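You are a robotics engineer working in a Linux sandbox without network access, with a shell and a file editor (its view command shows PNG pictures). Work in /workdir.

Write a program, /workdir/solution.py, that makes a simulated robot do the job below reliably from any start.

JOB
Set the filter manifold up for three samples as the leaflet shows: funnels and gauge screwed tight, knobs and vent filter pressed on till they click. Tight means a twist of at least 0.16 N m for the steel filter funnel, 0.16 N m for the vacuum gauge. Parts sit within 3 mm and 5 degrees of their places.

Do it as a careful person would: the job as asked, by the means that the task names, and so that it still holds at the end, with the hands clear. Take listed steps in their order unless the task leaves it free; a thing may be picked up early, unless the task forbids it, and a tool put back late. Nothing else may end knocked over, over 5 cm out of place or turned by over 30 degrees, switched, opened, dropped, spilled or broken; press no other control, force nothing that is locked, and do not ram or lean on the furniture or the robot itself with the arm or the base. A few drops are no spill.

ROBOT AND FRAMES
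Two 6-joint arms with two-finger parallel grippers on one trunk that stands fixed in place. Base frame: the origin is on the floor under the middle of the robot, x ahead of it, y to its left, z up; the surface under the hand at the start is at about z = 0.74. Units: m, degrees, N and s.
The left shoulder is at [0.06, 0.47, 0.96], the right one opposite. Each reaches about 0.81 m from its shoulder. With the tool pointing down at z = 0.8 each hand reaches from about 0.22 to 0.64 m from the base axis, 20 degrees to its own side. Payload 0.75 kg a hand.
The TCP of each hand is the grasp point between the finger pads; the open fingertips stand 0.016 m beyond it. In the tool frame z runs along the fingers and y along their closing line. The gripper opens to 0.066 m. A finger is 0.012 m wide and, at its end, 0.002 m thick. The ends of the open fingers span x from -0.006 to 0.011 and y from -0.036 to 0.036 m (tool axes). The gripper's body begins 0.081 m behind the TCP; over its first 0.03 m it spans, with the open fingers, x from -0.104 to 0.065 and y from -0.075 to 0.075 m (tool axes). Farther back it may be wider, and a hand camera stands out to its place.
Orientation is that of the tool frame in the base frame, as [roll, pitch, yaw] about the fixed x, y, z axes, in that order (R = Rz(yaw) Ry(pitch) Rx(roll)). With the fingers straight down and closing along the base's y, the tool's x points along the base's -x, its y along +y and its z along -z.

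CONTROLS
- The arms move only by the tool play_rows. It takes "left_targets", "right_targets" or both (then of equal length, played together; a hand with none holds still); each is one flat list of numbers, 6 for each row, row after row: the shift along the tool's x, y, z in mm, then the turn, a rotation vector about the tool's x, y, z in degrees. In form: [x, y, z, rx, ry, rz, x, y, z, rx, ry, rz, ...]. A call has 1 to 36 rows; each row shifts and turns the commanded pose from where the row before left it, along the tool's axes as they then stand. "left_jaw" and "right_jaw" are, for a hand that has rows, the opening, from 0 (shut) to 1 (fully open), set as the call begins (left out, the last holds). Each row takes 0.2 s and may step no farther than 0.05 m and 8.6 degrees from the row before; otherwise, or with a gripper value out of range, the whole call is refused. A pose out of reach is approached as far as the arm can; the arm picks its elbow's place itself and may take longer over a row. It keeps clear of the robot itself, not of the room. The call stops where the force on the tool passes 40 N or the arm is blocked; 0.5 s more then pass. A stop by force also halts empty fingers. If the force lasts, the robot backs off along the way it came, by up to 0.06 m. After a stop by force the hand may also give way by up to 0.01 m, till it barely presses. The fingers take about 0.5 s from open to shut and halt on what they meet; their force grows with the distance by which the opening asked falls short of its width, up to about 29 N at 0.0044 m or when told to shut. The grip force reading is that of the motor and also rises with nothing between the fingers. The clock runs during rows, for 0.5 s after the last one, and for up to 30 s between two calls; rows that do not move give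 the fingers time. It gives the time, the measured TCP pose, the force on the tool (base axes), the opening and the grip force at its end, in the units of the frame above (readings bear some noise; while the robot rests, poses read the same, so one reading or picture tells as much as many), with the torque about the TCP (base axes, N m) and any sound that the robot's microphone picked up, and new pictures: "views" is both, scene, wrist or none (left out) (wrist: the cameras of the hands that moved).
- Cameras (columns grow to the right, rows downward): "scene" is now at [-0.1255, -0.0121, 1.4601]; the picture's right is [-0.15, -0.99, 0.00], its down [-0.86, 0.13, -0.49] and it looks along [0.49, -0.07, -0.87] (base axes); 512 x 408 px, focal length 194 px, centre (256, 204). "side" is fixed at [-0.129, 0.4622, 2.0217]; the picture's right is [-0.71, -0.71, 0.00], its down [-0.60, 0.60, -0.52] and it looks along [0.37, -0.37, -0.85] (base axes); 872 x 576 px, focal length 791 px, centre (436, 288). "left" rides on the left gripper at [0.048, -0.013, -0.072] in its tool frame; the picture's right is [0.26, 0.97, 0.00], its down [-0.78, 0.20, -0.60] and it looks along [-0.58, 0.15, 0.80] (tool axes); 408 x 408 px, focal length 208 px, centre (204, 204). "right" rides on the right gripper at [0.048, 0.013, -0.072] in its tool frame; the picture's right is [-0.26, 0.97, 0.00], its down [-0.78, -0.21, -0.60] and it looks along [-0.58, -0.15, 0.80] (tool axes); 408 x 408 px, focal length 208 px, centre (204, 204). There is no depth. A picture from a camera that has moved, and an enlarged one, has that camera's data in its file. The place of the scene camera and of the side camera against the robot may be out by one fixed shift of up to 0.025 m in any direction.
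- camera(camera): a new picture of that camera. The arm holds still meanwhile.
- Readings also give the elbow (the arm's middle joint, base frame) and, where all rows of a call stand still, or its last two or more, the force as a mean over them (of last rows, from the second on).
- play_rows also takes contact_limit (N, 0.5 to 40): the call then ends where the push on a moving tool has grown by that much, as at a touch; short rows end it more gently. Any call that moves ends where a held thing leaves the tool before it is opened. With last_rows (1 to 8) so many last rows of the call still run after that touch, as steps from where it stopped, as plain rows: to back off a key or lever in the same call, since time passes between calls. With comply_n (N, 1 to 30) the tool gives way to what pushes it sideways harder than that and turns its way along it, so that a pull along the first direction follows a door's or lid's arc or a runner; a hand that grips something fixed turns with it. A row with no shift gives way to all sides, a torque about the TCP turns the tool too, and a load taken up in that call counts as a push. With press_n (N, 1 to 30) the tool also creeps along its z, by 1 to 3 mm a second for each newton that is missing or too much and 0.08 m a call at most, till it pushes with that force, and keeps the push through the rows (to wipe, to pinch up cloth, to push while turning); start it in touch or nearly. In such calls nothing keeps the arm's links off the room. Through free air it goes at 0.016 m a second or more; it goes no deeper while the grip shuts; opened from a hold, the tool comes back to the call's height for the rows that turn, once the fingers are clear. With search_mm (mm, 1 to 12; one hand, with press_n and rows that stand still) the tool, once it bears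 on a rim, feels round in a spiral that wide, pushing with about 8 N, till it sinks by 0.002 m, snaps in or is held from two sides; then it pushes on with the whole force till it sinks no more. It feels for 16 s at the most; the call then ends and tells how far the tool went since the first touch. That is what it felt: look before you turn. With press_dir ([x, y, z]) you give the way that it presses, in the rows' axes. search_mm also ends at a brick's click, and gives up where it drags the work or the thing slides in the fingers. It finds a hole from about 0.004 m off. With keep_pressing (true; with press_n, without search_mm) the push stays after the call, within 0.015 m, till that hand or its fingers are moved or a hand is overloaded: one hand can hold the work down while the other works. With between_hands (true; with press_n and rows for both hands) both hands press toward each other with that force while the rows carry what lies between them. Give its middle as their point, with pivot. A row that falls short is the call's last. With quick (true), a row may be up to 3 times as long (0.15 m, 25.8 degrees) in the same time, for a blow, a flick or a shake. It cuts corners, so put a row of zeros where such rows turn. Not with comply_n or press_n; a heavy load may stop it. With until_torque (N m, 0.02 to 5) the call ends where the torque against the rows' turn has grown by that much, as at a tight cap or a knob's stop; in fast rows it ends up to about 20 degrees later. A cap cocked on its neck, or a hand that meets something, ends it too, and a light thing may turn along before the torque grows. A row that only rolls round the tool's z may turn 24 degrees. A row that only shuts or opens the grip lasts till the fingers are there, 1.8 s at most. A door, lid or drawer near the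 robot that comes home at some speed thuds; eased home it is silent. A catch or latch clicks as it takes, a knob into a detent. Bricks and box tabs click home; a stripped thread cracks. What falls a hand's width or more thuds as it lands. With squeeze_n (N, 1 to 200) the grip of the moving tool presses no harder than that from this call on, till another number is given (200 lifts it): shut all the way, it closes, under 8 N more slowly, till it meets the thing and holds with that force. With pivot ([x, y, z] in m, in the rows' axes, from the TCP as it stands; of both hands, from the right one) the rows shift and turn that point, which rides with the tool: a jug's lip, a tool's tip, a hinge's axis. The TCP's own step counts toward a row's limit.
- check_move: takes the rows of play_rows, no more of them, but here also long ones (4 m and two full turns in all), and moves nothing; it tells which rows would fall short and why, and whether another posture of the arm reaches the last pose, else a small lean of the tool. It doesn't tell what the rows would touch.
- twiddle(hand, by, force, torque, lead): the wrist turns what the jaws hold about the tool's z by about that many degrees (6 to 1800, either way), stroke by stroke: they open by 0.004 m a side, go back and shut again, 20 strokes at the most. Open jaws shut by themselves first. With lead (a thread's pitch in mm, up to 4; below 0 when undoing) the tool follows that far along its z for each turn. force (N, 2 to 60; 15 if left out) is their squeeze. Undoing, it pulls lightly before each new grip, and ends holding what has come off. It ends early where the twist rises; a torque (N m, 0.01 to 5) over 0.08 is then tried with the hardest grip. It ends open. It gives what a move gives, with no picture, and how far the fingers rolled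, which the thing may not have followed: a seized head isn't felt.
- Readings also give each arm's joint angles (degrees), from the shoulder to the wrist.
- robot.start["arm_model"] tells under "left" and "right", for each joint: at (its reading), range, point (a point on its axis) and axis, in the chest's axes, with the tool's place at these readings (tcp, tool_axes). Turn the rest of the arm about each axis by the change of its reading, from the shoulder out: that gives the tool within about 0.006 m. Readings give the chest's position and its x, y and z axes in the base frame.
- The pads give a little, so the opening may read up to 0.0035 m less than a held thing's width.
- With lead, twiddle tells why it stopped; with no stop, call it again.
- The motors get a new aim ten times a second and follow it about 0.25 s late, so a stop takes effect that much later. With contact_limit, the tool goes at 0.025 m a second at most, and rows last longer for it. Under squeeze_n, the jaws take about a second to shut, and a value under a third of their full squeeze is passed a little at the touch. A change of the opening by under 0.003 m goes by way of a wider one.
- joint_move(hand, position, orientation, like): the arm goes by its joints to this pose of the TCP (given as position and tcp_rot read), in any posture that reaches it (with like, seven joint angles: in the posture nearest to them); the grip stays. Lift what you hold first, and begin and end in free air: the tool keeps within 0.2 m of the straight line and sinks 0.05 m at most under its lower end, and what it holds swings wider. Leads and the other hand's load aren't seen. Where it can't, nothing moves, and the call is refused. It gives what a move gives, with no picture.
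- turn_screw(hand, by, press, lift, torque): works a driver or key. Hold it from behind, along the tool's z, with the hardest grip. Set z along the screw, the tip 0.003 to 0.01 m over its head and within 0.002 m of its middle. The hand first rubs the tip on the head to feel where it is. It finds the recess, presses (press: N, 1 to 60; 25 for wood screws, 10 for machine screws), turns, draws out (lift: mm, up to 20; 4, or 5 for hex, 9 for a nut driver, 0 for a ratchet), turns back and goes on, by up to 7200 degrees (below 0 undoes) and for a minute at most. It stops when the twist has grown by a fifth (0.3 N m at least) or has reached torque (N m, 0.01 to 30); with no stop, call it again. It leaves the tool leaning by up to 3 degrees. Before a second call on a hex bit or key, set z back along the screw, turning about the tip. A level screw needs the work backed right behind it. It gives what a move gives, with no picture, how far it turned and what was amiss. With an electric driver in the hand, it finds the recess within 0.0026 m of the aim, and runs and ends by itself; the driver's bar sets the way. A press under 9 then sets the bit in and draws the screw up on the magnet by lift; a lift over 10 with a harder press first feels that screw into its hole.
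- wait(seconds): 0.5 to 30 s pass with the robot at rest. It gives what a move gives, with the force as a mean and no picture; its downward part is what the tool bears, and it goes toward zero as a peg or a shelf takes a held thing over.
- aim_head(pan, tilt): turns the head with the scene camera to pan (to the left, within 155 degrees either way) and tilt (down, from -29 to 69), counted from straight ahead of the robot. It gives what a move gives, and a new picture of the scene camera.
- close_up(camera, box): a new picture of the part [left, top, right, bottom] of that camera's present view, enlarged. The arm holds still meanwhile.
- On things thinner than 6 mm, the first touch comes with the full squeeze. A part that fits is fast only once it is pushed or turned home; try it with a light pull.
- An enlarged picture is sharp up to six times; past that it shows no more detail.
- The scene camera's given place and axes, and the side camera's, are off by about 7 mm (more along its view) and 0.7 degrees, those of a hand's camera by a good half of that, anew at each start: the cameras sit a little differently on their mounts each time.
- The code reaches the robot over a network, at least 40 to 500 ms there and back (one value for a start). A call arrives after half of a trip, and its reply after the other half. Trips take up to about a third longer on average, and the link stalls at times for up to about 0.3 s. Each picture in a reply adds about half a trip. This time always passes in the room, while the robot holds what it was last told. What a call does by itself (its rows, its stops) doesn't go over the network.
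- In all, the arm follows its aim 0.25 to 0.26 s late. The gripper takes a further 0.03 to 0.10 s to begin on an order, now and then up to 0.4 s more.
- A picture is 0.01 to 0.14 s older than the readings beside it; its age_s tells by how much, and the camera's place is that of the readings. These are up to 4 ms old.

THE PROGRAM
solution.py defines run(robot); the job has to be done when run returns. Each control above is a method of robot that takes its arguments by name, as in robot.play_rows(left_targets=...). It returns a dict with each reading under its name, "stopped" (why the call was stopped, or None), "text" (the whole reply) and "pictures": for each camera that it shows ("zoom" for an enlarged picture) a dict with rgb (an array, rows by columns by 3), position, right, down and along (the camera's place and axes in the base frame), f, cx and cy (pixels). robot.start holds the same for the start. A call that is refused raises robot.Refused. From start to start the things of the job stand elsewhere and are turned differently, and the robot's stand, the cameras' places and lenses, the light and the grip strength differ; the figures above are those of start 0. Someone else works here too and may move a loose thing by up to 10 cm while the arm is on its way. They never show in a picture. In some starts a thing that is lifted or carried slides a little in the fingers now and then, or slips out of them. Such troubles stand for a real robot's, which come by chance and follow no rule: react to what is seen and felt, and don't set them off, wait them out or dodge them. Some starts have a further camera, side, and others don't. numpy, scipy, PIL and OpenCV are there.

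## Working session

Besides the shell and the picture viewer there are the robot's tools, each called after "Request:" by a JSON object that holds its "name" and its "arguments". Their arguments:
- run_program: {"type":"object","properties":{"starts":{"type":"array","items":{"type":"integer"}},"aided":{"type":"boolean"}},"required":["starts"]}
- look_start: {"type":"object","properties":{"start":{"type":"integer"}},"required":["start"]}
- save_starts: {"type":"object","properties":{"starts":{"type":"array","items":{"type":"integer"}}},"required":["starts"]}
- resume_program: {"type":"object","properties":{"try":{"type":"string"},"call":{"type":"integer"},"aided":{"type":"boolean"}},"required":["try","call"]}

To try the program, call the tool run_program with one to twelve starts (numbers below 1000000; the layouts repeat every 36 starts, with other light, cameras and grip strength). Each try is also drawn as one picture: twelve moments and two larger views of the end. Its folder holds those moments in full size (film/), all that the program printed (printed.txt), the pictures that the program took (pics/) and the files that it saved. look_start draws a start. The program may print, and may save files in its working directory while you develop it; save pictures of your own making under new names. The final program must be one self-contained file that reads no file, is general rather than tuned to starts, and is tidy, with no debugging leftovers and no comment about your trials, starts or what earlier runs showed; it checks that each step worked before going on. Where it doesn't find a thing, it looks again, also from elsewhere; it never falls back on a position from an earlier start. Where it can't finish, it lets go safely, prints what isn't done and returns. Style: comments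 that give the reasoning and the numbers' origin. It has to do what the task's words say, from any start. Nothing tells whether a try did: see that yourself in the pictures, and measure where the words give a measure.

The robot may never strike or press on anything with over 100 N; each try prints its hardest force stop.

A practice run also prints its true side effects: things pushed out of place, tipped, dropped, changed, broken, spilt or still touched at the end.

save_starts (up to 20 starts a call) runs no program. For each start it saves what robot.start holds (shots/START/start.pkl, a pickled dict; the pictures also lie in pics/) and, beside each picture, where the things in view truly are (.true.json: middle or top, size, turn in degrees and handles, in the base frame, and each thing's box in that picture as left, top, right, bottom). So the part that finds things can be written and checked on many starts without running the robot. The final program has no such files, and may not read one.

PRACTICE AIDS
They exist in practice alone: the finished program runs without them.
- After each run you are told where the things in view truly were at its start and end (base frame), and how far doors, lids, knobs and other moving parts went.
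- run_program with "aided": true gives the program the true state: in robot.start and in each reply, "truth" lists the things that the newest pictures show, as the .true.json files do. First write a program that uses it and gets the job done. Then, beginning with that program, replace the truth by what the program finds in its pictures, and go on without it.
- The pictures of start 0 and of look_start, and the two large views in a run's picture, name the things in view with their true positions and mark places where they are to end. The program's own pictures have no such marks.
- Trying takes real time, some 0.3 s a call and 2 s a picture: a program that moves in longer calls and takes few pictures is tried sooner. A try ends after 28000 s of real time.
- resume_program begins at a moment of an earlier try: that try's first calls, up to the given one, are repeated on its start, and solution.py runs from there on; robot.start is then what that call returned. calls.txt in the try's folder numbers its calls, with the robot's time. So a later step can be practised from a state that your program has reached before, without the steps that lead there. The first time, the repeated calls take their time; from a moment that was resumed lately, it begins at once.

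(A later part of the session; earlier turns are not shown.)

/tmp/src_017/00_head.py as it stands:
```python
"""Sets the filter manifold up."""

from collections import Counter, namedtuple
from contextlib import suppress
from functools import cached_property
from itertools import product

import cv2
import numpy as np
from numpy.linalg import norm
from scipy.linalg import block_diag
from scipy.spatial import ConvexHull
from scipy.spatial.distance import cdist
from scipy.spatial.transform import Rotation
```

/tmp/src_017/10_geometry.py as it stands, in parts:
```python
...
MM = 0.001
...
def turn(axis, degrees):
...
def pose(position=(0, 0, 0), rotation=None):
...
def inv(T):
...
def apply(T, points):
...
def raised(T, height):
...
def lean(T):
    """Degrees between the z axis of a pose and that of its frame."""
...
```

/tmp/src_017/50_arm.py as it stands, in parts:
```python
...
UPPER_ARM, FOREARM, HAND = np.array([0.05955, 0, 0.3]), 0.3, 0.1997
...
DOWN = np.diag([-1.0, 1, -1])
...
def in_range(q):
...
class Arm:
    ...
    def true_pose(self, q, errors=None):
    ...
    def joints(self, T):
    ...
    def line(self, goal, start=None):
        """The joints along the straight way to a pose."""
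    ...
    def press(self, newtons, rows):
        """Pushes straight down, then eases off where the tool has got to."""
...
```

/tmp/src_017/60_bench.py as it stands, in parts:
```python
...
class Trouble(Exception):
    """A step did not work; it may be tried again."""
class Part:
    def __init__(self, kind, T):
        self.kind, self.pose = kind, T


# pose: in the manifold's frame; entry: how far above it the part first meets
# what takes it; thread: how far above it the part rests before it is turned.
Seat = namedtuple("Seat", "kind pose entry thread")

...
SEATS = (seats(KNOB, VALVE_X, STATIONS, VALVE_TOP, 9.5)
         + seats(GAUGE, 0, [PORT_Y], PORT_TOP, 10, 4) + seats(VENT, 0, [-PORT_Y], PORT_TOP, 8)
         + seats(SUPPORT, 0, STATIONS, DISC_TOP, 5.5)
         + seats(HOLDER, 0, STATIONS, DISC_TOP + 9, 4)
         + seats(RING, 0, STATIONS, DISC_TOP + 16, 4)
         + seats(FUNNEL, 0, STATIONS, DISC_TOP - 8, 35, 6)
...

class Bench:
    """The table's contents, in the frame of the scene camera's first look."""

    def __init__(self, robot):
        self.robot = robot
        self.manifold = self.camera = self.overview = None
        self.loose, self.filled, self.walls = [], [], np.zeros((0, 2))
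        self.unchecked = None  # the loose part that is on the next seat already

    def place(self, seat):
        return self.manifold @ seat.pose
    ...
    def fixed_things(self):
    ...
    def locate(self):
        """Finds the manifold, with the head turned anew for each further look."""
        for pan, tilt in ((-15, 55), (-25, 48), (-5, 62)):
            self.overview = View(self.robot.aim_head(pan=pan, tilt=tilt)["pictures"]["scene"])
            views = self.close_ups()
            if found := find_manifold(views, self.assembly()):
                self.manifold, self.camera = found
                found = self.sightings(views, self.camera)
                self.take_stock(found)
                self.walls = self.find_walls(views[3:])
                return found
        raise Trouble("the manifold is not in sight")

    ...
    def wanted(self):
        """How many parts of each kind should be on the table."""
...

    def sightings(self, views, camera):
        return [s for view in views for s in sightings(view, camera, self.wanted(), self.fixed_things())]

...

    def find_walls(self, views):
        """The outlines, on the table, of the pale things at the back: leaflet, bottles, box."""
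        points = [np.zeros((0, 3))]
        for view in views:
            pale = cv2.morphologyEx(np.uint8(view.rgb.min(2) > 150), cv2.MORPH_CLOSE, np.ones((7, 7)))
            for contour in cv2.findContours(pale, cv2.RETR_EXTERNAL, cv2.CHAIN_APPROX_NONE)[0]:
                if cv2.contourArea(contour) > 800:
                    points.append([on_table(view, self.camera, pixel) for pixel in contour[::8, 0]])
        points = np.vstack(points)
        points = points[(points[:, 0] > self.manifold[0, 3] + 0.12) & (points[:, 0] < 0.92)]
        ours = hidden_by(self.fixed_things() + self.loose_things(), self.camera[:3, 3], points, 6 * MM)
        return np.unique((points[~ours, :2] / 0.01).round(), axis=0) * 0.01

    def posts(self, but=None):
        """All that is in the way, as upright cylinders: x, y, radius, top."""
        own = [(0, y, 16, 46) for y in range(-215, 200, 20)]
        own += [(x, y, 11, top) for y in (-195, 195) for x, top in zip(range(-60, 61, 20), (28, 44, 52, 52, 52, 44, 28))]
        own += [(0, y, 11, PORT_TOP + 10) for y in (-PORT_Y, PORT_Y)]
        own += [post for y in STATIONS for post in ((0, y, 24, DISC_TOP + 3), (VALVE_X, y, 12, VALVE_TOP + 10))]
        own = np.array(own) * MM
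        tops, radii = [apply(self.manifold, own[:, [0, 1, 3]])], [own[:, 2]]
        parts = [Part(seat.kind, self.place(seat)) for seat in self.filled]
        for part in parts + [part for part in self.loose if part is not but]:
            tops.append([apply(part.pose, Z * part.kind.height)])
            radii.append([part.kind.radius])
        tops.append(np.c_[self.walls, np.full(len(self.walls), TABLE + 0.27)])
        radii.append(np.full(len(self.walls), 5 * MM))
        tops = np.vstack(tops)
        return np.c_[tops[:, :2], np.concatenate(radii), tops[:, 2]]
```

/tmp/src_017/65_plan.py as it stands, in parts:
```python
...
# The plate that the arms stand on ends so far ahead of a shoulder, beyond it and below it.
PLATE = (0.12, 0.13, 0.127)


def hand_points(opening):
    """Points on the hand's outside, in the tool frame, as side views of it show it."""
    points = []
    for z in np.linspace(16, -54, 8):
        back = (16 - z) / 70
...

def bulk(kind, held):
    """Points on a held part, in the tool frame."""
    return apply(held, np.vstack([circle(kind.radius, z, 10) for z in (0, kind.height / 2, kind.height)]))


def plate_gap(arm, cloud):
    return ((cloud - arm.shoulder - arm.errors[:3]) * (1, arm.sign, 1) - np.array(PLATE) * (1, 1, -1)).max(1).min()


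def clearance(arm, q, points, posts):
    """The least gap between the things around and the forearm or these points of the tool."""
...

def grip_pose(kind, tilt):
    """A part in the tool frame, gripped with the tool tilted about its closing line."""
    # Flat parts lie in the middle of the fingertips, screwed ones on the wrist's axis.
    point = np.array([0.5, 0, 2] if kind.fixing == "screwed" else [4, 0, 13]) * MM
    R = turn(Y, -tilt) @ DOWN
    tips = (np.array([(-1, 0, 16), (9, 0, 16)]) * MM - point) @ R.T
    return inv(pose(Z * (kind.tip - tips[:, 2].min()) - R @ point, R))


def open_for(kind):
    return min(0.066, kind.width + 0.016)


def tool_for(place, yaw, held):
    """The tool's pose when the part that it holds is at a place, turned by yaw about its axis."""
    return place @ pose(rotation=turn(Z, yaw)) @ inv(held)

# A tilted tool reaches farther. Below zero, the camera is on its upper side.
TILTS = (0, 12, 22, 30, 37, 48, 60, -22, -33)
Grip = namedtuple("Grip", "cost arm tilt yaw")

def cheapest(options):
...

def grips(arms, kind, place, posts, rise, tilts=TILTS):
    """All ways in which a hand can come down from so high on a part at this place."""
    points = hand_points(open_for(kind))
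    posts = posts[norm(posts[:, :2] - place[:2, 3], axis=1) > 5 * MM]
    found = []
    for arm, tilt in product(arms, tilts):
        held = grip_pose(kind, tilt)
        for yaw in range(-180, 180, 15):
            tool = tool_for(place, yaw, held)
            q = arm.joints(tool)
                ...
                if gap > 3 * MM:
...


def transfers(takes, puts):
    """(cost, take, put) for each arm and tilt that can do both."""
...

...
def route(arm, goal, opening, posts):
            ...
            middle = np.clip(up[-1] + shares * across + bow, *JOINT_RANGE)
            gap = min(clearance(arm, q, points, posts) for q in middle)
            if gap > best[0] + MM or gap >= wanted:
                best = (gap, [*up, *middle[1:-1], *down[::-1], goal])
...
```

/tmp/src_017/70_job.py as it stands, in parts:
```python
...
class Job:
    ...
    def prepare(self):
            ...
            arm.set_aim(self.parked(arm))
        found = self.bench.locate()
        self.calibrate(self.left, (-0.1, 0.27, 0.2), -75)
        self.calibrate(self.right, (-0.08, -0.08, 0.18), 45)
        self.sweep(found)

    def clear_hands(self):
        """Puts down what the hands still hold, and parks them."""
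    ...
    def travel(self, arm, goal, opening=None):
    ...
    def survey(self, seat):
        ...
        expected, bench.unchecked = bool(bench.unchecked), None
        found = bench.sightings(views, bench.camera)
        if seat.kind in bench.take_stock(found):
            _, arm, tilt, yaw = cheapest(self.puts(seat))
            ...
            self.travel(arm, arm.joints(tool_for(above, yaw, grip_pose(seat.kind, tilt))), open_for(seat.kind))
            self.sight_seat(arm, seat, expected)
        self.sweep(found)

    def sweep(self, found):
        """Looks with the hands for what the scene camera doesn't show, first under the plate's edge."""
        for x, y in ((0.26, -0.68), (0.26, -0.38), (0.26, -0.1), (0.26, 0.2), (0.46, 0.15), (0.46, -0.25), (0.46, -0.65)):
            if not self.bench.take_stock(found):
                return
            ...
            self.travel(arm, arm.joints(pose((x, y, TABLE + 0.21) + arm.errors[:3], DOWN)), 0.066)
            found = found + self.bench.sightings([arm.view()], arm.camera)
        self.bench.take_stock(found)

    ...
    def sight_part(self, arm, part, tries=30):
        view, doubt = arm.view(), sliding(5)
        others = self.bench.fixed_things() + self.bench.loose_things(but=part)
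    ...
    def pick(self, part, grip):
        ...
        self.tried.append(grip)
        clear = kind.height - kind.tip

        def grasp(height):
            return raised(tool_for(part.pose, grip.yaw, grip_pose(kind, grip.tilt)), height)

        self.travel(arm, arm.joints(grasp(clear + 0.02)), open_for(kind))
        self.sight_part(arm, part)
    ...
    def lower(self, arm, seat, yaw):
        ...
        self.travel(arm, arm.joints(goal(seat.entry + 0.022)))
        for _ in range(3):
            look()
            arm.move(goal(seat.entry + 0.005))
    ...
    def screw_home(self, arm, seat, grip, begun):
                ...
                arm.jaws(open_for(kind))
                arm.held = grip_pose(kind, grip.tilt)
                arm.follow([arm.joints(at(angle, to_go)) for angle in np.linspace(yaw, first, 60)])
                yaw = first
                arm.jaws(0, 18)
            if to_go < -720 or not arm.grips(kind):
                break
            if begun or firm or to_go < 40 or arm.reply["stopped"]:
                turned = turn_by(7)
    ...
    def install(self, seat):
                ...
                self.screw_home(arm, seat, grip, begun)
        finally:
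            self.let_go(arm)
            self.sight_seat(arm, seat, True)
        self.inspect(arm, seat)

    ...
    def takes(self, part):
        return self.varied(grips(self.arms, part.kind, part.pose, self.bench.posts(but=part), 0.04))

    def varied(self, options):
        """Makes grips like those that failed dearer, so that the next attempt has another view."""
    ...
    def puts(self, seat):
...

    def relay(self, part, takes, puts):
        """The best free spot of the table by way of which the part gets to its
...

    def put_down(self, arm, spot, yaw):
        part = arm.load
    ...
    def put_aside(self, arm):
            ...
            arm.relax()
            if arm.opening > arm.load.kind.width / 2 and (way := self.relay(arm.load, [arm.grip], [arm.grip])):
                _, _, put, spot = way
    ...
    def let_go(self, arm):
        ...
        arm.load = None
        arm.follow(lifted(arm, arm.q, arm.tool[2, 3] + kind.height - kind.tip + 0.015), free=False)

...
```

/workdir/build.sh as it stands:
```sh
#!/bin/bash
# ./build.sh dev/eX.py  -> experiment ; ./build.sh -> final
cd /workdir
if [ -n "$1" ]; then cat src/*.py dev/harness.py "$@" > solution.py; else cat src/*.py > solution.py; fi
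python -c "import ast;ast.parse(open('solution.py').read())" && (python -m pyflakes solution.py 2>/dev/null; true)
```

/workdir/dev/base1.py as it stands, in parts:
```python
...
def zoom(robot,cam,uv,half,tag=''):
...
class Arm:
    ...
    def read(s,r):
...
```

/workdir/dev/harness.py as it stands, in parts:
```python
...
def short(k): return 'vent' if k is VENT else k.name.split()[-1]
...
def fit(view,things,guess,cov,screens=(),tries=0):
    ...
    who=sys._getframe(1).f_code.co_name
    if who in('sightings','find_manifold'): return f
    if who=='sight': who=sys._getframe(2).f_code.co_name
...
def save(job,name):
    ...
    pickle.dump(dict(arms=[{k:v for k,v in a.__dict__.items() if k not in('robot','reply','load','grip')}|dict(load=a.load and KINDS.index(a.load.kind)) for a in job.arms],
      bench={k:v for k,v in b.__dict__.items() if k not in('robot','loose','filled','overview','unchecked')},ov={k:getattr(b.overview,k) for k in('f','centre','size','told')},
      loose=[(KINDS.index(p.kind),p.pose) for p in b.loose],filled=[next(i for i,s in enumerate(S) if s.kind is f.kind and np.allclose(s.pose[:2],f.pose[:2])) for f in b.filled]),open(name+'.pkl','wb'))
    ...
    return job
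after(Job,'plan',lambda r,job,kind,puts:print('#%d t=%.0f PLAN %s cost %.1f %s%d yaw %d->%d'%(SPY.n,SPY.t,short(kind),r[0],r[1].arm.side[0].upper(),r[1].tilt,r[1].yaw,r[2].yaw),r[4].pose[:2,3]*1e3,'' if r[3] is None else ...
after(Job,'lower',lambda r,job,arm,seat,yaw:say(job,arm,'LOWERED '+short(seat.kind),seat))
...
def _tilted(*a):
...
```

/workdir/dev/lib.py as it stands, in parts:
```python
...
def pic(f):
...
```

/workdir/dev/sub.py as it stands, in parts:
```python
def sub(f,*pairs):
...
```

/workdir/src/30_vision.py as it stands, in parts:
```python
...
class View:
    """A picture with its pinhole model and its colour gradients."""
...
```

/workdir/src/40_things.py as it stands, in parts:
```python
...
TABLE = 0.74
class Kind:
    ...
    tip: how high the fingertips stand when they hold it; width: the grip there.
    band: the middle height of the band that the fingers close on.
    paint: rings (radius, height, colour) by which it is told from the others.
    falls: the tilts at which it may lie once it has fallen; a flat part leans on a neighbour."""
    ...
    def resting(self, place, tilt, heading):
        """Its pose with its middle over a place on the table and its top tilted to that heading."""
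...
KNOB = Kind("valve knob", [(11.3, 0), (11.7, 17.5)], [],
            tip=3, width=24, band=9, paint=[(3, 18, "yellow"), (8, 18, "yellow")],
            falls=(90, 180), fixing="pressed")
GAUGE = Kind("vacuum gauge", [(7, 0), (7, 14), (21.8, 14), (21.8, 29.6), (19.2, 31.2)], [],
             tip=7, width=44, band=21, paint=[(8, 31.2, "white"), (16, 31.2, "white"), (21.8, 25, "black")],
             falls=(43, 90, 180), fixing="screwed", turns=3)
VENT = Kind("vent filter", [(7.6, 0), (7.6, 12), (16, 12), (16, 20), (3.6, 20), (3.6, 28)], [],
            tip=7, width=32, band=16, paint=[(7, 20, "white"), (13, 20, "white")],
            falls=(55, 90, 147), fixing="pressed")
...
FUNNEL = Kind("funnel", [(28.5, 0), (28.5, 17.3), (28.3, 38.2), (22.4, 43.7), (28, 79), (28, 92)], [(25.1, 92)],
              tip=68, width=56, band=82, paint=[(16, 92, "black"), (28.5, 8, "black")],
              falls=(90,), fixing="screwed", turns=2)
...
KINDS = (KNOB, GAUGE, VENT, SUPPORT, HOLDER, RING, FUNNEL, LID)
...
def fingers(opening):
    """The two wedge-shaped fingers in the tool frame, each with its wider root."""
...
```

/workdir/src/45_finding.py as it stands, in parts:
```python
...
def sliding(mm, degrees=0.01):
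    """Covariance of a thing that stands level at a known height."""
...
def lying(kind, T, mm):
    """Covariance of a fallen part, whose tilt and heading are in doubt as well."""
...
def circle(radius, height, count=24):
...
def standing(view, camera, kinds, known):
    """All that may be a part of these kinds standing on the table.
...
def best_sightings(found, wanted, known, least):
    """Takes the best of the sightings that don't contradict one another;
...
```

```bash
cd /workdir && cat > /tmp/ed1.py <<'EOF'
exec(open('/workdir/dev/sub.py').read())
sub('src/40_things.py',
 ("    band: the middle height of the band that the fingers close on.\n","    band: the height at which the fingers hold it when they come from the side.\n"),
 ("tip=68, width=56, band=82","tip=68, width=56, band=28"))
sub('src/60_bench.py',
 ("""        self.kind, self.pose = kind, T
""","""        self.kind, self.pose = kind, T

    @property
    def fallen(self):
        return lean(self.pose) > 10
"""),
 ("""        self.unchecked = None  # the loose part that is on the next seat already
""","""        self.unchecked = None  # the loose part that is on the next seat already
        self.looks, self.found = [], []  # the pictures of the latest search, and the sightings in them
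"""),
 (("                found = self.sightings(views, self.camera)\n","        raise Trouble(\"the manifold is not"),
 """                self.scan(views, self.camera)
                self.take_stock()
                self.walls = self.find_walls(views[3:])
                return
"""),
 (("    def sightings(self, views, camera):","    def find_walls"),
 '''    def scan(self, views, camera, in_front=()):
        """Adds what these pictures show standing on the table to the sightings."""
        known = [*self.fixed_things(), *in_front]
        for view in views:
            self.looks.append((view, camera, known))
            self.found += standing(view, camera, self.wanted(), known)

    def best(self, least):
        return best_sightings(self.found, self.wanted(), self.fixed_things(), least)

    def take_stock(self):
        """Makes the best sightings the loose parts; tells which are not seen for sure."""
        self.loose = [Part(s.kind, s.pose) for s in self.best(LIKELY)] + ([self.unchecked] if self.unchecked else [])
        return self.wanted() - Counter(s.kind for s in self.best(SURE))

    def find_fallen(self):
        """What stands in none of the pictures may lie in one."""
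        missing, upright = self.take_stock(), [(s.kind.shape, s.pose) for s in self.best(SURE)]
        for view, camera, known in self.looks:
            self.found += fallen(view, camera, missing, known + upright)
        self.take_stock()

'''),
 ("class Bench:","""# A part in plain sight scores 0.5 to 0.8, a chance likeness seldom over 0.3.
LIKELY, SURE = 0.3, 0.38


class Bench:"""),
 ("""            tops.append([apply(part.pose, Z * part.kind.height)])
            radii.append([part.kind.radius])
""","""            top = bulk(part.kind, part.pose)[:, 2].max()
            for share in (0.2, 0.5, 0.8) if part.fallen else (0.5,):
                tops.append([(*apply(part.pose, Z * share * part.kind.height)[:2], top)])
                radii.append([part.kind.radius])
"""),
 ("# pose: in the manifold's frame;",'''def bulk(kind, T):
    """Points on the cylinder around a part at T."""
    return apply(T, np.vstack([circle(kind.radius, z, 10) for z in (0, kind.height / 2, kind.height)]))


# pose: in the manifold's frame;'''))
sub('src/65_plan.py',
 (("def bulk(","def plate_gap"),""),
 (("def grip_pose","def open_for"),'''def grip_pose(kind, tilt):
    """A part in the tool frame, gripped with the tool tilted about its closing line."""
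    # Flat parts lie in the middle of the fingertips, screwed ones on the wrist's axis.
    point = np.array([0.5, 0, 2] if kind.fixing == "screwed" else [4, 0, 13]) * MM
    R = turn(Y, -tilt) @ DOWN
    height = kind.band if tilt in SIDE_TILTS else kind.tip - ((FINGERTIPS - point) @ R[2]).min()
    return inv(pose(Z * height - R @ point, R))


def depth(kind, tool, held):
    """How far the fingertips reach down past the top of the part between them."""
    return bulk(kind, tool @ held)[:, 2].max() - apply(tool, FINGERTIPS)[:, 2].min()


'''),
 ("PLATE = (0.12, 0.13, 0.127)\n","""PLATE = (0.12, 0.13, 0.127)
FINGERTIPS = np.array([(-1, 0, 16), (9, 0, 16)]) * MM
# A tool that is tilted against the part's axis reaches farther. Below zero, the
# camera is on its upper side. Only a fallen part can be gripped from the side.
TILTS = (0, 12, 22, 30, 37, 48, 60, -22, -33)
SIDE_TILTS = (75, 90, 110, 135, -70, -90, -110)
"""),
 ("""# A tilted tool reaches farther. Below zero, the camera is on its upper side.
TILTS = (0, 12, 22, 30, 37, 48, 60, -22, -33)
Grip""","Grip"),
 (("def grips(","def transfers"),'''def grips(arms, kind, place, posts, rise, tilts=TILTS + SIDE_TILTS):
    """All ways in which a hand can come down from so high on a part at this place."""
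    points = hand_points(open_for(kind))
    posts = posts[norm(posts[:, :2] - place[:2, 3], axis=1) > 5 * MM]
    found = []
    for arm, tilt in product(arms, tilts):
        held = grip_pose(kind, tilt)
        for yaw in range(-180, 180, 15):
            tool = tool_for(place, yaw, held)
            slant = 180 - lean(tool)
            # Coming straight down, the fingers pass a part only if they close about level.
            if slant > 63 or abs(tool[2, 1]) > 0.18:
                continue
            if in_range(q := arm.joints(tool)) and in_range(high := arm.joints(raised(tool, rise))):
                gap = min(clearance(arm, q, points, posts), plate_gap(arm, apply(raised(tool, rise), points)) + 5 * MM)
                if gap > 3 * MM:
                    # A nearly straight elbow leaves no reach for corrections.
                    stretch = max(0, 40 - min(q[2], high[2])) / 7
                    cost = 0.04 / min(gap, 0.025) + stretch + (q[5] / 150) ** 4 + (slant / 22) ** 2
                    found.append(Grip(cost, arm, tilt, yaw))
    return found


'''),
 ("""            gap = min(clearance(arm, q, points, posts) for q in middle)
""","""            # A hand that swings through the upright dips toward the table.
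            dip = min(apply(arm.true_pose(q), points)[:, 2].min() for q in middle) - TABLE + 8 * MM
            gap = min(dip, *[clearance(arm, q, points, posts) for q in middle])
"""))
sub('src/70_job.py',
 ("        found = self.bench.locate()\n","        self.bench.locate()\n"),
 ("0.18), 45)\n        self.sweep(found)","0.18), 45)\n        self.sweep()"),
 ("""        found = bench.sightings(views, bench.camera)
        if seat.kind in bench.take_stock(found):""","""        bench.looks, bench.found = [], []
        bench.scan(views, bench.camera)
        if seat.kind in bench.take_stock():"""),
 ("""expected)
        self.sweep(found)
""","""expected)
        self.sweep()
        bench.find_fallen()
"""),
 ("def sweep(self, found)","def sweep(self)"),
 ("            if not self.bench.take_stock(found):","            if not self.bench.take_stock():"),
 ("""            found = found + self.bench.sightings([arm.view()], arm.camera)
        self.bench.take_stock(found)""","""            self.bench.scan([arm.view()], arm.camera, [(fingers(arm.opening), arm.tool)])
        self.bench.take_stock()"""),
 ("view, doubt = arm.view(), sliding(5)","view, doubt = arm.view(), lying(part.kind, part.pose, 5) if part.fallen else sliding(5)"),
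 ("""        clear = kind.height - kind.tip

        def grasp(height):
            return raised(tool_for(part.pose, grip.yaw, grip_pose(kind, grip.tilt)), height)

""","""        held = grip_pose(kind, grip.tilt)

        def grasp(height):
            return raised(tool_for(part.pose, grip.yaw, held), height)

        clear = depth(kind, grasp(0), held)
"""),
 (("    def relay(","    def put_down"),'''    def spots(self, part, take, put):
        """The three best free spots of the table that the hands of both grips reach."""
        bench, posts = self.bench, self.bench.posts(but=part)
        grid = np.array(list(product(np.arange(-0.19, 0.16, 0.01), np.arange(-0.45, 0.45, 0.01), [0])))
        spots = apply(bench.manifold, grid)
        room = (cdist(spots[:, :2], posts[:, :2]) - posts[:, 2]).min(1) - part.kind.radius
        reach = [norm(spots[:, :2] - grip.arm.shoulder[:2], axis=1) for grip in (take, put)]
        worth = np.minimum(room, 0.1 if part.fallen else 0.05) - 0.4 * np.maximum(-0.15 - grid[:, 0], 0)
        worth -= np.maximum(reach[1] - 0.54, 0) + 0.1 * abs(reach[0] - 0.5)
        worth -= np.maximum(reach[0] - 0.56 - HAND * np.sin(np.radians(abs(take.tilt))), 0) / 2
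        by_plate = spots[:, 0] < self.right.shoulder[0] + self.right.errors[0] + PLATE[0] + 0.065
        worth[by_plate | (room < 0.015)] = -np.inf
        while np.isfinite(worth.max()):
            spot = spots[worth.argmax()]
            worth[norm(spots - spot, axis=1) < 0.06] = -np.inf
            yield spot

    def grips_at(self, part, T):
        return grips(self.arms, part.kind, T, self.bench.posts(but=part), 0.04)

    def via(self, part, takes, T, puts):
        """The way to get from one of the takes to one of the puts by putting the
        part down at T in between, as (cost, take, put, T); or None."""
        there = self.grips_at(part, T)
        first, second = cheapest(transfers(takes, there)), cheapest(transfers(there, puts))
        return first and second and (first[0] + second[0], *first[1:], T)

    def relay(self, part, takes, puts):
        """The best of three such ways over free spots of the table."""
        ways = (self.via(part, takes, pose(spot), puts) for spot in self.spots(part, cheapest(takes), cheapest(puts)))
        return cheapest(islice(filter(None, ways), 3))

    def stand_up(self, part, takes):
        """The next move that rights a fallen part. The wrist can swing it upright
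        only from some headings; from the others, it is laid round first."""
        ways = []
        for spot in islice(self.spots(part, cheapest(takes), cheapest(takes)), 6):
            upright = self.grips_at(part, pose(spot))
            ways += [(*way, pose(spot)) for way in transfers(takes, upright)]
            ways += [self.via(part, takes, part.kind.resting(spot, 90, heading), upright) for heading in range(0, 360, 30)]
        return cheapest(filter(None, ways))

    def plan(self, kind, puts):
        """Which part to take, and how: (cost, take, put, spot, part). With a
        spot, it is to be put down there for the other hand or a better grip."""
        found = []
        for part in self.bench.loose:
            if part.kind is kind and (takes := self.takes(part)):
                if part.fallen:
                    way = self.stand_up(part, takes)
                else:
                    found += [(*way, None, part) for way in transfers(takes, puts)]
                    direct = found and cheapest(found)[0] <= cheapest(takes).cost + cheapest(puts).cost + 3.2
                    way = None if direct else self.relay(part, takes, puts)
                if way:
                    found.append((*way, part))
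        if not found:
            raise Trouble(f"no {kind.name} is in sight and in reach")
        return cheapest(found)

'''),
 ('"""The three best free spots of the table that the hands of both grips reach."""','"""Free spots of the table, first those with room that suit the hands of both grips."""'),
 ("self.varied(grips(self.arms, part.kind, part.pose, self.bench.posts(but=part), 0.04))","self.varied(self.grips_at(part, part.pose))"),
 (("            if arm.opening > arm.load.kind.width / 2 and (way","        finally:\n            self.let_go(arm)\n\n    def let_go"),
 """            if arm.opening > arm.load.kind.width / 2:
                way = self.relay(arm.load, [arm.grip], [arm.grip])
                put, spot = way[2:] if way else (arm.grip, arm.load.pose)
                self.travel(arm, arm.joints(tool_for(raised(spot, 0.022), put.yaw, arm.held)))
                arm.press(3, 10)
"""),
 ("arm.tool[2, 3] + kind.height - kind.tip + 0.015)","arm.tool[2, 3] + depth(kind, arm.tool, arm.held) + 0.015)"),
 ("        for _ in range(3):\n            _, take","        for _ in range(5):\n            _, take"))
sub('src/00_head.py',("import product","import islice, product"))
sub('dev/harness.py',("who in('sightings','find_manifold')","who in('standing','fallen','follow_manifold','find_manifold','<listcomp>')"),
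 ("'overview','unchecked')","'overview','unchecked','looks','found')"),
 ("'' if r[3] is None else 'via %s'%(r[3][:2,3]*1e3)))","'' if r[3] is None else 'via %s'%(r[3][:2,3]*1e3),'\\n   FALLEN %.0f -> %.0f'%(lean(r[4].pose),lean(r[3])) if r[4].fallen else ''))"))
EOF
python /tmp/ed1.py && ./build.sh dev/e8.py && python --version && cd dev && python t20.py 017 | cut -c1-170; cat t18.py
```

```text
Python 3.13.15
start41 r None 1:0.25 1:0.32 1:0.31 1:0.68
start41 r (0.0, [0.485, -0.25, 0.844], [0.798, 0.89]) 1:0.20 1:0.27 1:0.33 1:0.53
start41 r (1.0, [0.485, -0.345, 0.844], [0.798, 0.89]) 1:0.21 1:0.30 1:0.33 1:0.49
start43 r (0.0, [0.435, -0.105, 0.844], [0.798, 0.89]) 36:-0.07 21:-0.07 1:0.45 1:0.49
start43 r None 1:0.25 1:0.37 1:0.37 1:0.64
start43 r (1.0, [0.435, -0.295, 0.844], [0.798, 0.89]) 1:0.21 1:0.32 1:0.35 1:0.47
start45 r (0.0, [0.435, -0.155, 0.844], [0.798, 0.89]) 1:0.28 1:0.30 1:0.34 1:0.56
start45 r None 1:0.18 1:0.29 1:0.32 1:0.49
from lib import *
S=pickle.load(open('surv.pkl','rb'))
class R: pass
R.start=pickle.load(open(f'../shots/0/start.pkl','rb'))
for s,d in S.items():
    if len(sys.argv)>1 and str(s) not in sys.argv[1:]: continue
    job=Job(R);b=job.bench;b.manifold=d['M'];b.camera=d['cam'];b.loose=[Part(KINDS[k],T) for k,T,_ in d['parts']]
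    b.walls=b.find_walls([View(pic(f)) for f in sorted(glob.glob(d['dir']+'/pics/*zoom.png'))[3:6]])
    for a in job.arms: a.errors[:2]=d['off']
    t=time.time();o=[]
    for step in leaflet_steps():
        o.append('| '+step[0].kind.name.split()[-1][:4])
        for seat in step:
            try:
                w=''
                for _ in range(3):
                    c,take,put,spot,part=job.plan(seat.kind,job.puts(seat))
                    w+='%s%d'%(take.arm.side[0].upper(),take.tilt)+('(%d)'%c if c>12 else '')
                    if spot is None: b.loose.remove(part);b.filled.append(seat);break
                    part.pose=spot
                o.append(w)
            except Trouble as e: o.append('FAIL')
    print(s,'%ds'%(time.time()-t),' '.join(o),flush=True)Traceback (most recent call last):
  File "/workdir/dev/t20.py", line 15, in <module>
    tw=[(len(kw[side+'_targets'])//6,r[side+'_ft_torque'][2],'S' if r['stopped'] else '') for nme,kw,r in LOG[m:n] if nme=='play_rows' and side+'_jaw' not in kw][-5:-1]
             ~~^^^^^^^^^^^^^^^^^
KeyError: 'right_targets'
```

```bash
cd /workdir/dev && sed -i "s/if nme=='play_rows' and side+'_jaw' not in kw/if side+'_targets' in kw and side+'_jaw' not in kw/" t20.py && python t20.py 017 | cut -c1-140 | head -40
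cat > t29.py <<'EOF'
from lib import *
S=pickle.load(open('surv.pkl','rb'))
class R: pass
R.start=pickle.load(open(f'../shots/0/start.pkl','rb'))
rng=np.random.default_rng(int(sys.argv[1]))
kind=eval(sys.argv[2]);tilt=int(sys.argv[3])
for s,d in list(S.items())[:int(sys.argv[4])]:
    job=Job(R);b=job.bench;b.manifold=d['M'];b.camera=d['cam'];b.loose=[Part(KINDS[k],T) for k,T,_ in d['parts']]
    b.walls=b.find_walls([View(pic(f)) for f in sorted(glob.glob(d['dir']+'/pics/*zoom.png'))[3:6]])
    for a in job.arms: a.errors[:2]=d['off']
    n=max(i for i,x in enumerate(SEATS) if x.kind is kind)
    for seat in SEATS[:n]:
        b.filled.append(seat);b.loose.remove(next(p for p in b.loose if p.kind is seat.kind))
    part=next(p for p in b.loose if p.kind is kind);seat=SEATS[n]
    while 1:
        xy=np.r_[rng.uniform(.23,.6),rng.uniform(-.7,.25),TABLE];P=b.posts(but=part)
        if (norm(P[:,:2]-xy[:2],axis=1)-P[:,2]).min()>np.hypot(kind.radius,kind.height/2): break
    h=rng.uniform(-180,180);part.pose=kind.resting(xy,tilt,h)
    t=time.time();w=''
    try:
        for _ in range(5):
            c,take,put,spot,part=job.plan(seat.kind,job.puts(seat))
            w+=' %s%d(%d)'%(take.arm.side[0].upper(),take.tilt,c)
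            if spot is None: break
            part.pose=spot;w+='>%.2f,%.2f/%d/%d'%(*spot[:2,3],lean(spot),np.degrees(np.arctan2(spot[1,2],spot[0,2])))
    except Trouble as e: w+=' FAIL takes %d'%len(job.takes(part))
    print(s,b.manifold[:2,3].round(2),xy[:2].round(2),int(h),'%ds'%(time.time()-t),w,flush=True)
EOF
python t29.py 0 FUNNEL 90 12
```

```text
start41 r None 1:0.25 1:0.32 1:0.31 1:0.68
start41 r (0.0, [0.485, -0.25, 0.844], [0.798, 0.89]) 1:0.20 1:0.27 1:0.33 1:0.53
start41 r (1.0, [0.485, -0.345, 0.844], [0.798, 0.89]) 1:0.21 1:0.30 1:0.33 1:0.49
start43 r (0.0, [0.435, -0.105, 0.844], [0.798, 0.89]) 36:-0.07 21:-0.07 1:0.45 1:0.49
start43 r None 1:0.25 1:0.37 1:0.37 1:0.64
start43 r (1.0, [0.435, -0.295, 0.844], [0.798, 0.89]) 1:0.21 1:0.32 1:0.35 1:0.47
start45 r (0.0, [0.435, -0.155, 0.844], [0.798, 0.89]) 1:0.28 1:0.30 1:0.34 1:0.56
start45 r None 1:0.18 1:0.29 1:0.32 1:0.49
start45 r None 4:0.03 4:0.03 25:0.02S 9:0.01
start45 r None 25:0.02S 9:0.01 30:-0.04 27:-0.06
start45 r None 30:-0.04 27:-0.06 16:0.06 27:-0.01
start45 r None 16:0.06 27:-0.01 16:0.02 27:-0.06
start45 r None 16:0.02 27:-0.06 16:0.07 27:-0.05
start45 r None 16:0.07 27:-0.05 16:0.02 27:-0.05
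start48 r (0.0, [0.485, -0.055, 0.844], [0.798, 0.89]) 1:0.24 1:0.29 1:0.36 1:0.55
start48 r None 1:0.32 1:0.18 1:0.36 1:0.52
start48 r (0.0, [0.485, -0.245, 0.844], [0.798, 0.89]) 1:0.10 1:0.37 1:0.35 1:0.54
start50 r (0.0, [0.435, -0.105, 0.844], [0.798, 0.89]) 1:0.24 1:0.30 1:0.33 1:0.56
start50 r (0.0, [0.435, -0.2, 0.844], [0.798, 0.89]) 1:0.24 1:0.32 1:0.35 1:0.54
start50 r None 1:0.22 1:0.29 1:0.35 1:0.54
start51 r (0.0, [0.435, -0.155, 0.844], [0.798, 0.89]) 1:0.22 1:0.27 1:0.33 1:0.49
start51 r (0.0, [0.435, -0.25, 0.844], [0.798, 0.89]) 1:0.25 1:0.29 1:0.35 1:0.52
start51 r None 1:0.27 1:0.29 1:0.31 1:0.52
start52 r (0.0, [0.435, -0.105, 0.844], [0.798, 0.89]) 36:-0.01 21:-0.05 1:0.23 1:0.58
start52 r None 1:0.20 1:0.27 1:0.35 1:0.45
start52 r (0.0, [0.435, -0.295, 0.844], [0.798, 0.89]) 1:0.25 1:0.33 1:0.40 1:0.62
start53 r None 4:0.05 4:-0.02 21:-0.04S 9:-0.02
start53 r (0.0, [0.485, -0.155, 0.844], [0.798, 0.89]) 1:0.26 1:0.31 1:0.31 1:0.49
start53 r (0.0, [0.485, -0.155, 0.844], [0.798, 0.89]) 5:-0.03 4:-0.06 23:-0.04S 9:0.00
start53 r (54.0, [0.308, -0.018, 0.769], [0.729, 0.809]) 11:0.10 10:0.12 9:-0.03
start53 r (54.0, [0.308, -0.018, 0.769], [0.729, 0.809]) 10:0.12 9:-0.03 31:0.00 27:-0.04
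start53 r (54.0, [0.308, -0.018, 0.769], [0.729, 0.809]) 31:0.00 27:-0.04 17:0.02 27:-0.03
start53 r (54.0, [0.308, -0.018, 0.769], [0.729, 0.809]) 17:0.02 27:-0.03 17:0.03 27:-0.03
start53 r (54.0, [0.308, -0.018, 0.769], [0.729, 0.809]) 17:0.03 27:-0.03 17:0.02 27:-0.05
start72 r (0.0, [0.435, -0.105, 0.844], [0.798, 0.89]) 36:0.00 21:-0.02 1:0.31 1:0.65
start72 r None 1:0.21 1:0.28 1:0.33 1:0.46
start72 r (0.0, [0.435, -0.295, 0.844], [0.798, 0.89]) 1:0.32 1:0.45 1:0.40 1:0.16
start76 r (0.0, [0.385, -0.155, 0.844], [0.798, 0.89]) 1:0.34 1:0.40 1:0.43 1:0.32
start76 r (0.0, [0.385, -0.25, 0.844], [0.798, 0.89]) 1:0.15 1:0.27 1:0.34 1:0.46
start76 r None 1:0.25 1:0.27 1:0.32 1:0.52
1 [ 0.44 -0.19] [ 0.25 -0.68] 112 6s  R-90(15)>0.56,-0.56/90/-120 R48(12)>0.53,-0.60/0/0 R0(4)Traceback (most recent call last):
  File "/workdir/dev/t29.py", line 13, in <module>
    b.filled.append(seat);b.loose.remove(next(p for p in b.loose if p.kind is seat.kind))
                                         ~~~~^^^^^^^^^^^^^^^^^^^^^^^^^^^^^^^^^^^^^^^^^^^
StopIteration
```

```bash
cd /workdir/dev && sed -i 's/b.filled.append(seat);b.loose.remove(next(p for p in b.loose if p.kind is seat.kind))/b.filled.append(seat);[b.loose.remove(p) for p in [p for p in b.loose if p.kind is seat.kind][:1]]/' t29.py && (python t29.py 1 FUNNEL 90 12 > /tmp/o1 2>&1 & python t29.py 0 FUNNEL 90 12; wait; cat /tmp/o1)
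```

```text
1 [ 0.44 -0.19] [ 0.25 -0.68] 112 6s  R-90(15)>0.56,-0.56/90/-120 R48(12)>0.53,-0.60/0/0 R0(4)
4 [ 0.37 -0.27] [ 0.5  -0.18] 156 7s  R90(21)>0.47,-0.60/90/-90 R48(12)>0.24,0.05/0/0 R0(4)
5 [ 0.5  -0.28] [ 0.55 -0.67] 82 3s  R60(14)>0.58,-0.62/0/0 R0(4)
6 [ 0.38 -0.24] [0.29 0.12] 14 4s  L48(12)>0.53,0.20/0/0 L0(7)>0.29,0.04/0/0 R0(4)
8 [ 0.45 -0.27] [ 0.24 -0.58] 61 4s  R48(14)>0.29,0.01/0/0 R0(4)
9 [ 0.44 -0.24] [0.37 0.25] 173 9s  L-90(15)>0.45,0.13/90/-149 R48(12)>0.42,0.18/0/0 L0(7)>0.30,0.01/0/0 R0(4)
10 [ 0.42 -0.26] [ 0.28 -0.01] 9 3s  L60(14)>0.26,0.02/0/0 R0(4)
11 [ 0.51 -0.25] [ 0.34 -0.24] 140 6s  R90(15)>0.29,-0.15/90/59 L48(12)>0.32,-0.20/0/0 R0(4)
12 [ 0.48 -0.14] [0.37 0.15] -98 4s  L60(14)>0.50,0.22/0/0 L0(7)>0.33,-0.01/0/0 R0(4)
13 [ 0.4  -0.23] [0.54 0.05] -93 5s  R48(14)>0.44,0.15/0/0 L0(7)>0.26,-0.04/0/0 R0(4)
0 [ 0.43 -0.18] [ 0.32 -0.65] -34 3s  R48(12)>0.24,0.02/0/0 R0(4)
2 [ 0.45 -0.23] [ 0.48 -0.51] 159 7s  R-90(15)>0.54,-0.66/90/-149 R48(12)>0.26,0.02/0/0 R0(4)
1 [ 0.44 -0.19] [0.42 0.2 ] -128 4s  L48(12)>0.54,0.25/0/0 L0(7)>0.29,0.02/0/0 R0(4)
4 [ 0.37 -0.27] [0.39 0.09] -32 8s  L90(15)>0.53,0.21/90/-120 L48(12)>0.51,0.17/0/0 L0(7)>0.31,0.01/0/0 R0(4)
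5 [ 0.5  -0.28] [ 0.43 -0.67] 91 3s  R60(13)>0.58,-0.62/0/0 R0(4)
6 [ 0.38 -0.24] [0.59 0.21] 80 5s  L48(12)>0.53,0.20/0/0 L0(7)>0.29,0.04/0/0 R0(4)
8 [ 0.45 -0.27] [0.29 0.22] 5 4s  L48(12)>0.51,0.17/0/0 L0(7)>0.31,0.01/0/0 R0(4)
9 [ 0.44 -0.24] [ 0.27 -0.11] 99 7s  R90(17)>0.34,-0.60/90/-30 R48(12)>0.56,-0.68/0/0 R0(4)
10 [ 0.42 -0.26] [0.46 0.17] -165 4s  L48(12)>0.44,0.11/0/0 L0(7)>0.33,0.02/0/0 R0(4)
11 [ 0.51 -0.25] [ 0.25 -0.09] 126 7s  R135(26)>0.56,-0.68/90/59 R60(12)>0.58,-0.64/0/0 R0(4)
12 [ 0.48 -0.14] [ 0.45 -0.45] 122 3s  R60(15)>0.29,0.00/0/0 R0(4)
13 [ 0.4  -0.23] [ 0.51 -0.56] 115 8s  R-90(16)>0.52,-0.70/90/119 R60(13)>0.55,-0.63/0/0 R0(4)
0 [ 0.43 -0.18] [0.3  0.06] -111 4s  L60(13)>0.56,0.26/0/0 L0(7)>0.28,0.02/0/0 R0(4)
2 [ 0.45 -0.23] [0.26 0.11] 130 8s  L-110(17)>0.45,0.13/90/-149 R48(12)>0.42,0.18/0/0 L0(7)>0.30,0.01/0/0 R0(4)
```

```bash
cd /workdir && cat > dev/e10.py <<'EOF'
def experiment(robot):
    job=Job(robot);job.prepare();b=job.bench
    rng=np.random.default_rng(int(abs(robot.start['left_position'][0])*1e4))
    other=[(KNOB,90),(GAUGE,43),(VENT,55),(GAUGE,90)][rng.integers(4)]
    for kind,tilt in ((FUNNEL,90),other):
        try:
            ways=[]
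            for p in [p for p in b.loose if p.kind is kind]:
                takes=job.takes(p)
                if not takes: continue
                for spot in islice(job.spots(p,cheapest(takes),cheapest(takes)),4):
                    for h in rng.uniform(0,360,3):
                        T=kind.resting(spot,tilt,h)
                        ways+=[(*w,T,p) for w in transfers(takes,job.grips_at(p,T))]
            _,take,put,T,p=cheapest(ways);job.pick(p,take);job.put_down(take.arm,T,put.yaw)
            print('LAID',short(kind),tilt,T[:3,3]*1e3,take.tilt)
            if rng.random()<.6:
                takes=job.takes(p);ways=[]
                for spot in islice(job.spots(p,cheapest(takes),cheapest(takes)),2):
                    T=kind.resting(spot,tilt,rng.uniform(-60,60))
                    ways+=[(*w,T,p) for w in transfers(takes,job.grips_at(p,T))]
                _,take,put,T,p=cheapest(ways);job.pick(p,take);job.put_down(take.arm,T,put.yaw)
                print('LAID again',short(kind),tilt,T[:3,3]*1e3,take.tilt)
        except Trouble as e:
            print('T',e)
        job.clear_hands()
        seat=next(s for s in SEATS if s.kind is kind)
        for attempt in range(3):
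            try:
                job.survey(SEATS[0] if kind is not KNOB else SEATS[3])
                F=[p for p in b.loose if p.fallen]
                print('SEEN',[(short(p.kind),apply(p.pose,p.kind.middle)*1e3,round(lean(p.pose))) for p in F],'off',job.right.errors[:2]*1e3)
                for p in F:
                    for _ in range(3):
                        if not p.fallen: break
                        takes=job.takes(p);way=takes and job.stand_up(p,takes)
                        if not way: print('NO WAY',len(takes));break
                        c,take,put,T=way;print('#%d RIGHT'%SPY.n,take.arm.side,take.tilt,'cost %.0f'%c,T[:3,3]*1e3,round(lean(T)))
                        job.pick(p,take);job.put_down(take.arm,T,put.yaw)
                job.clear_hands();_tilted();break
            except Trouble as e:
                print('T',e);job.clear_hands()
EOF
./build.sh dev/e10.py
```

```text
(no output)
```

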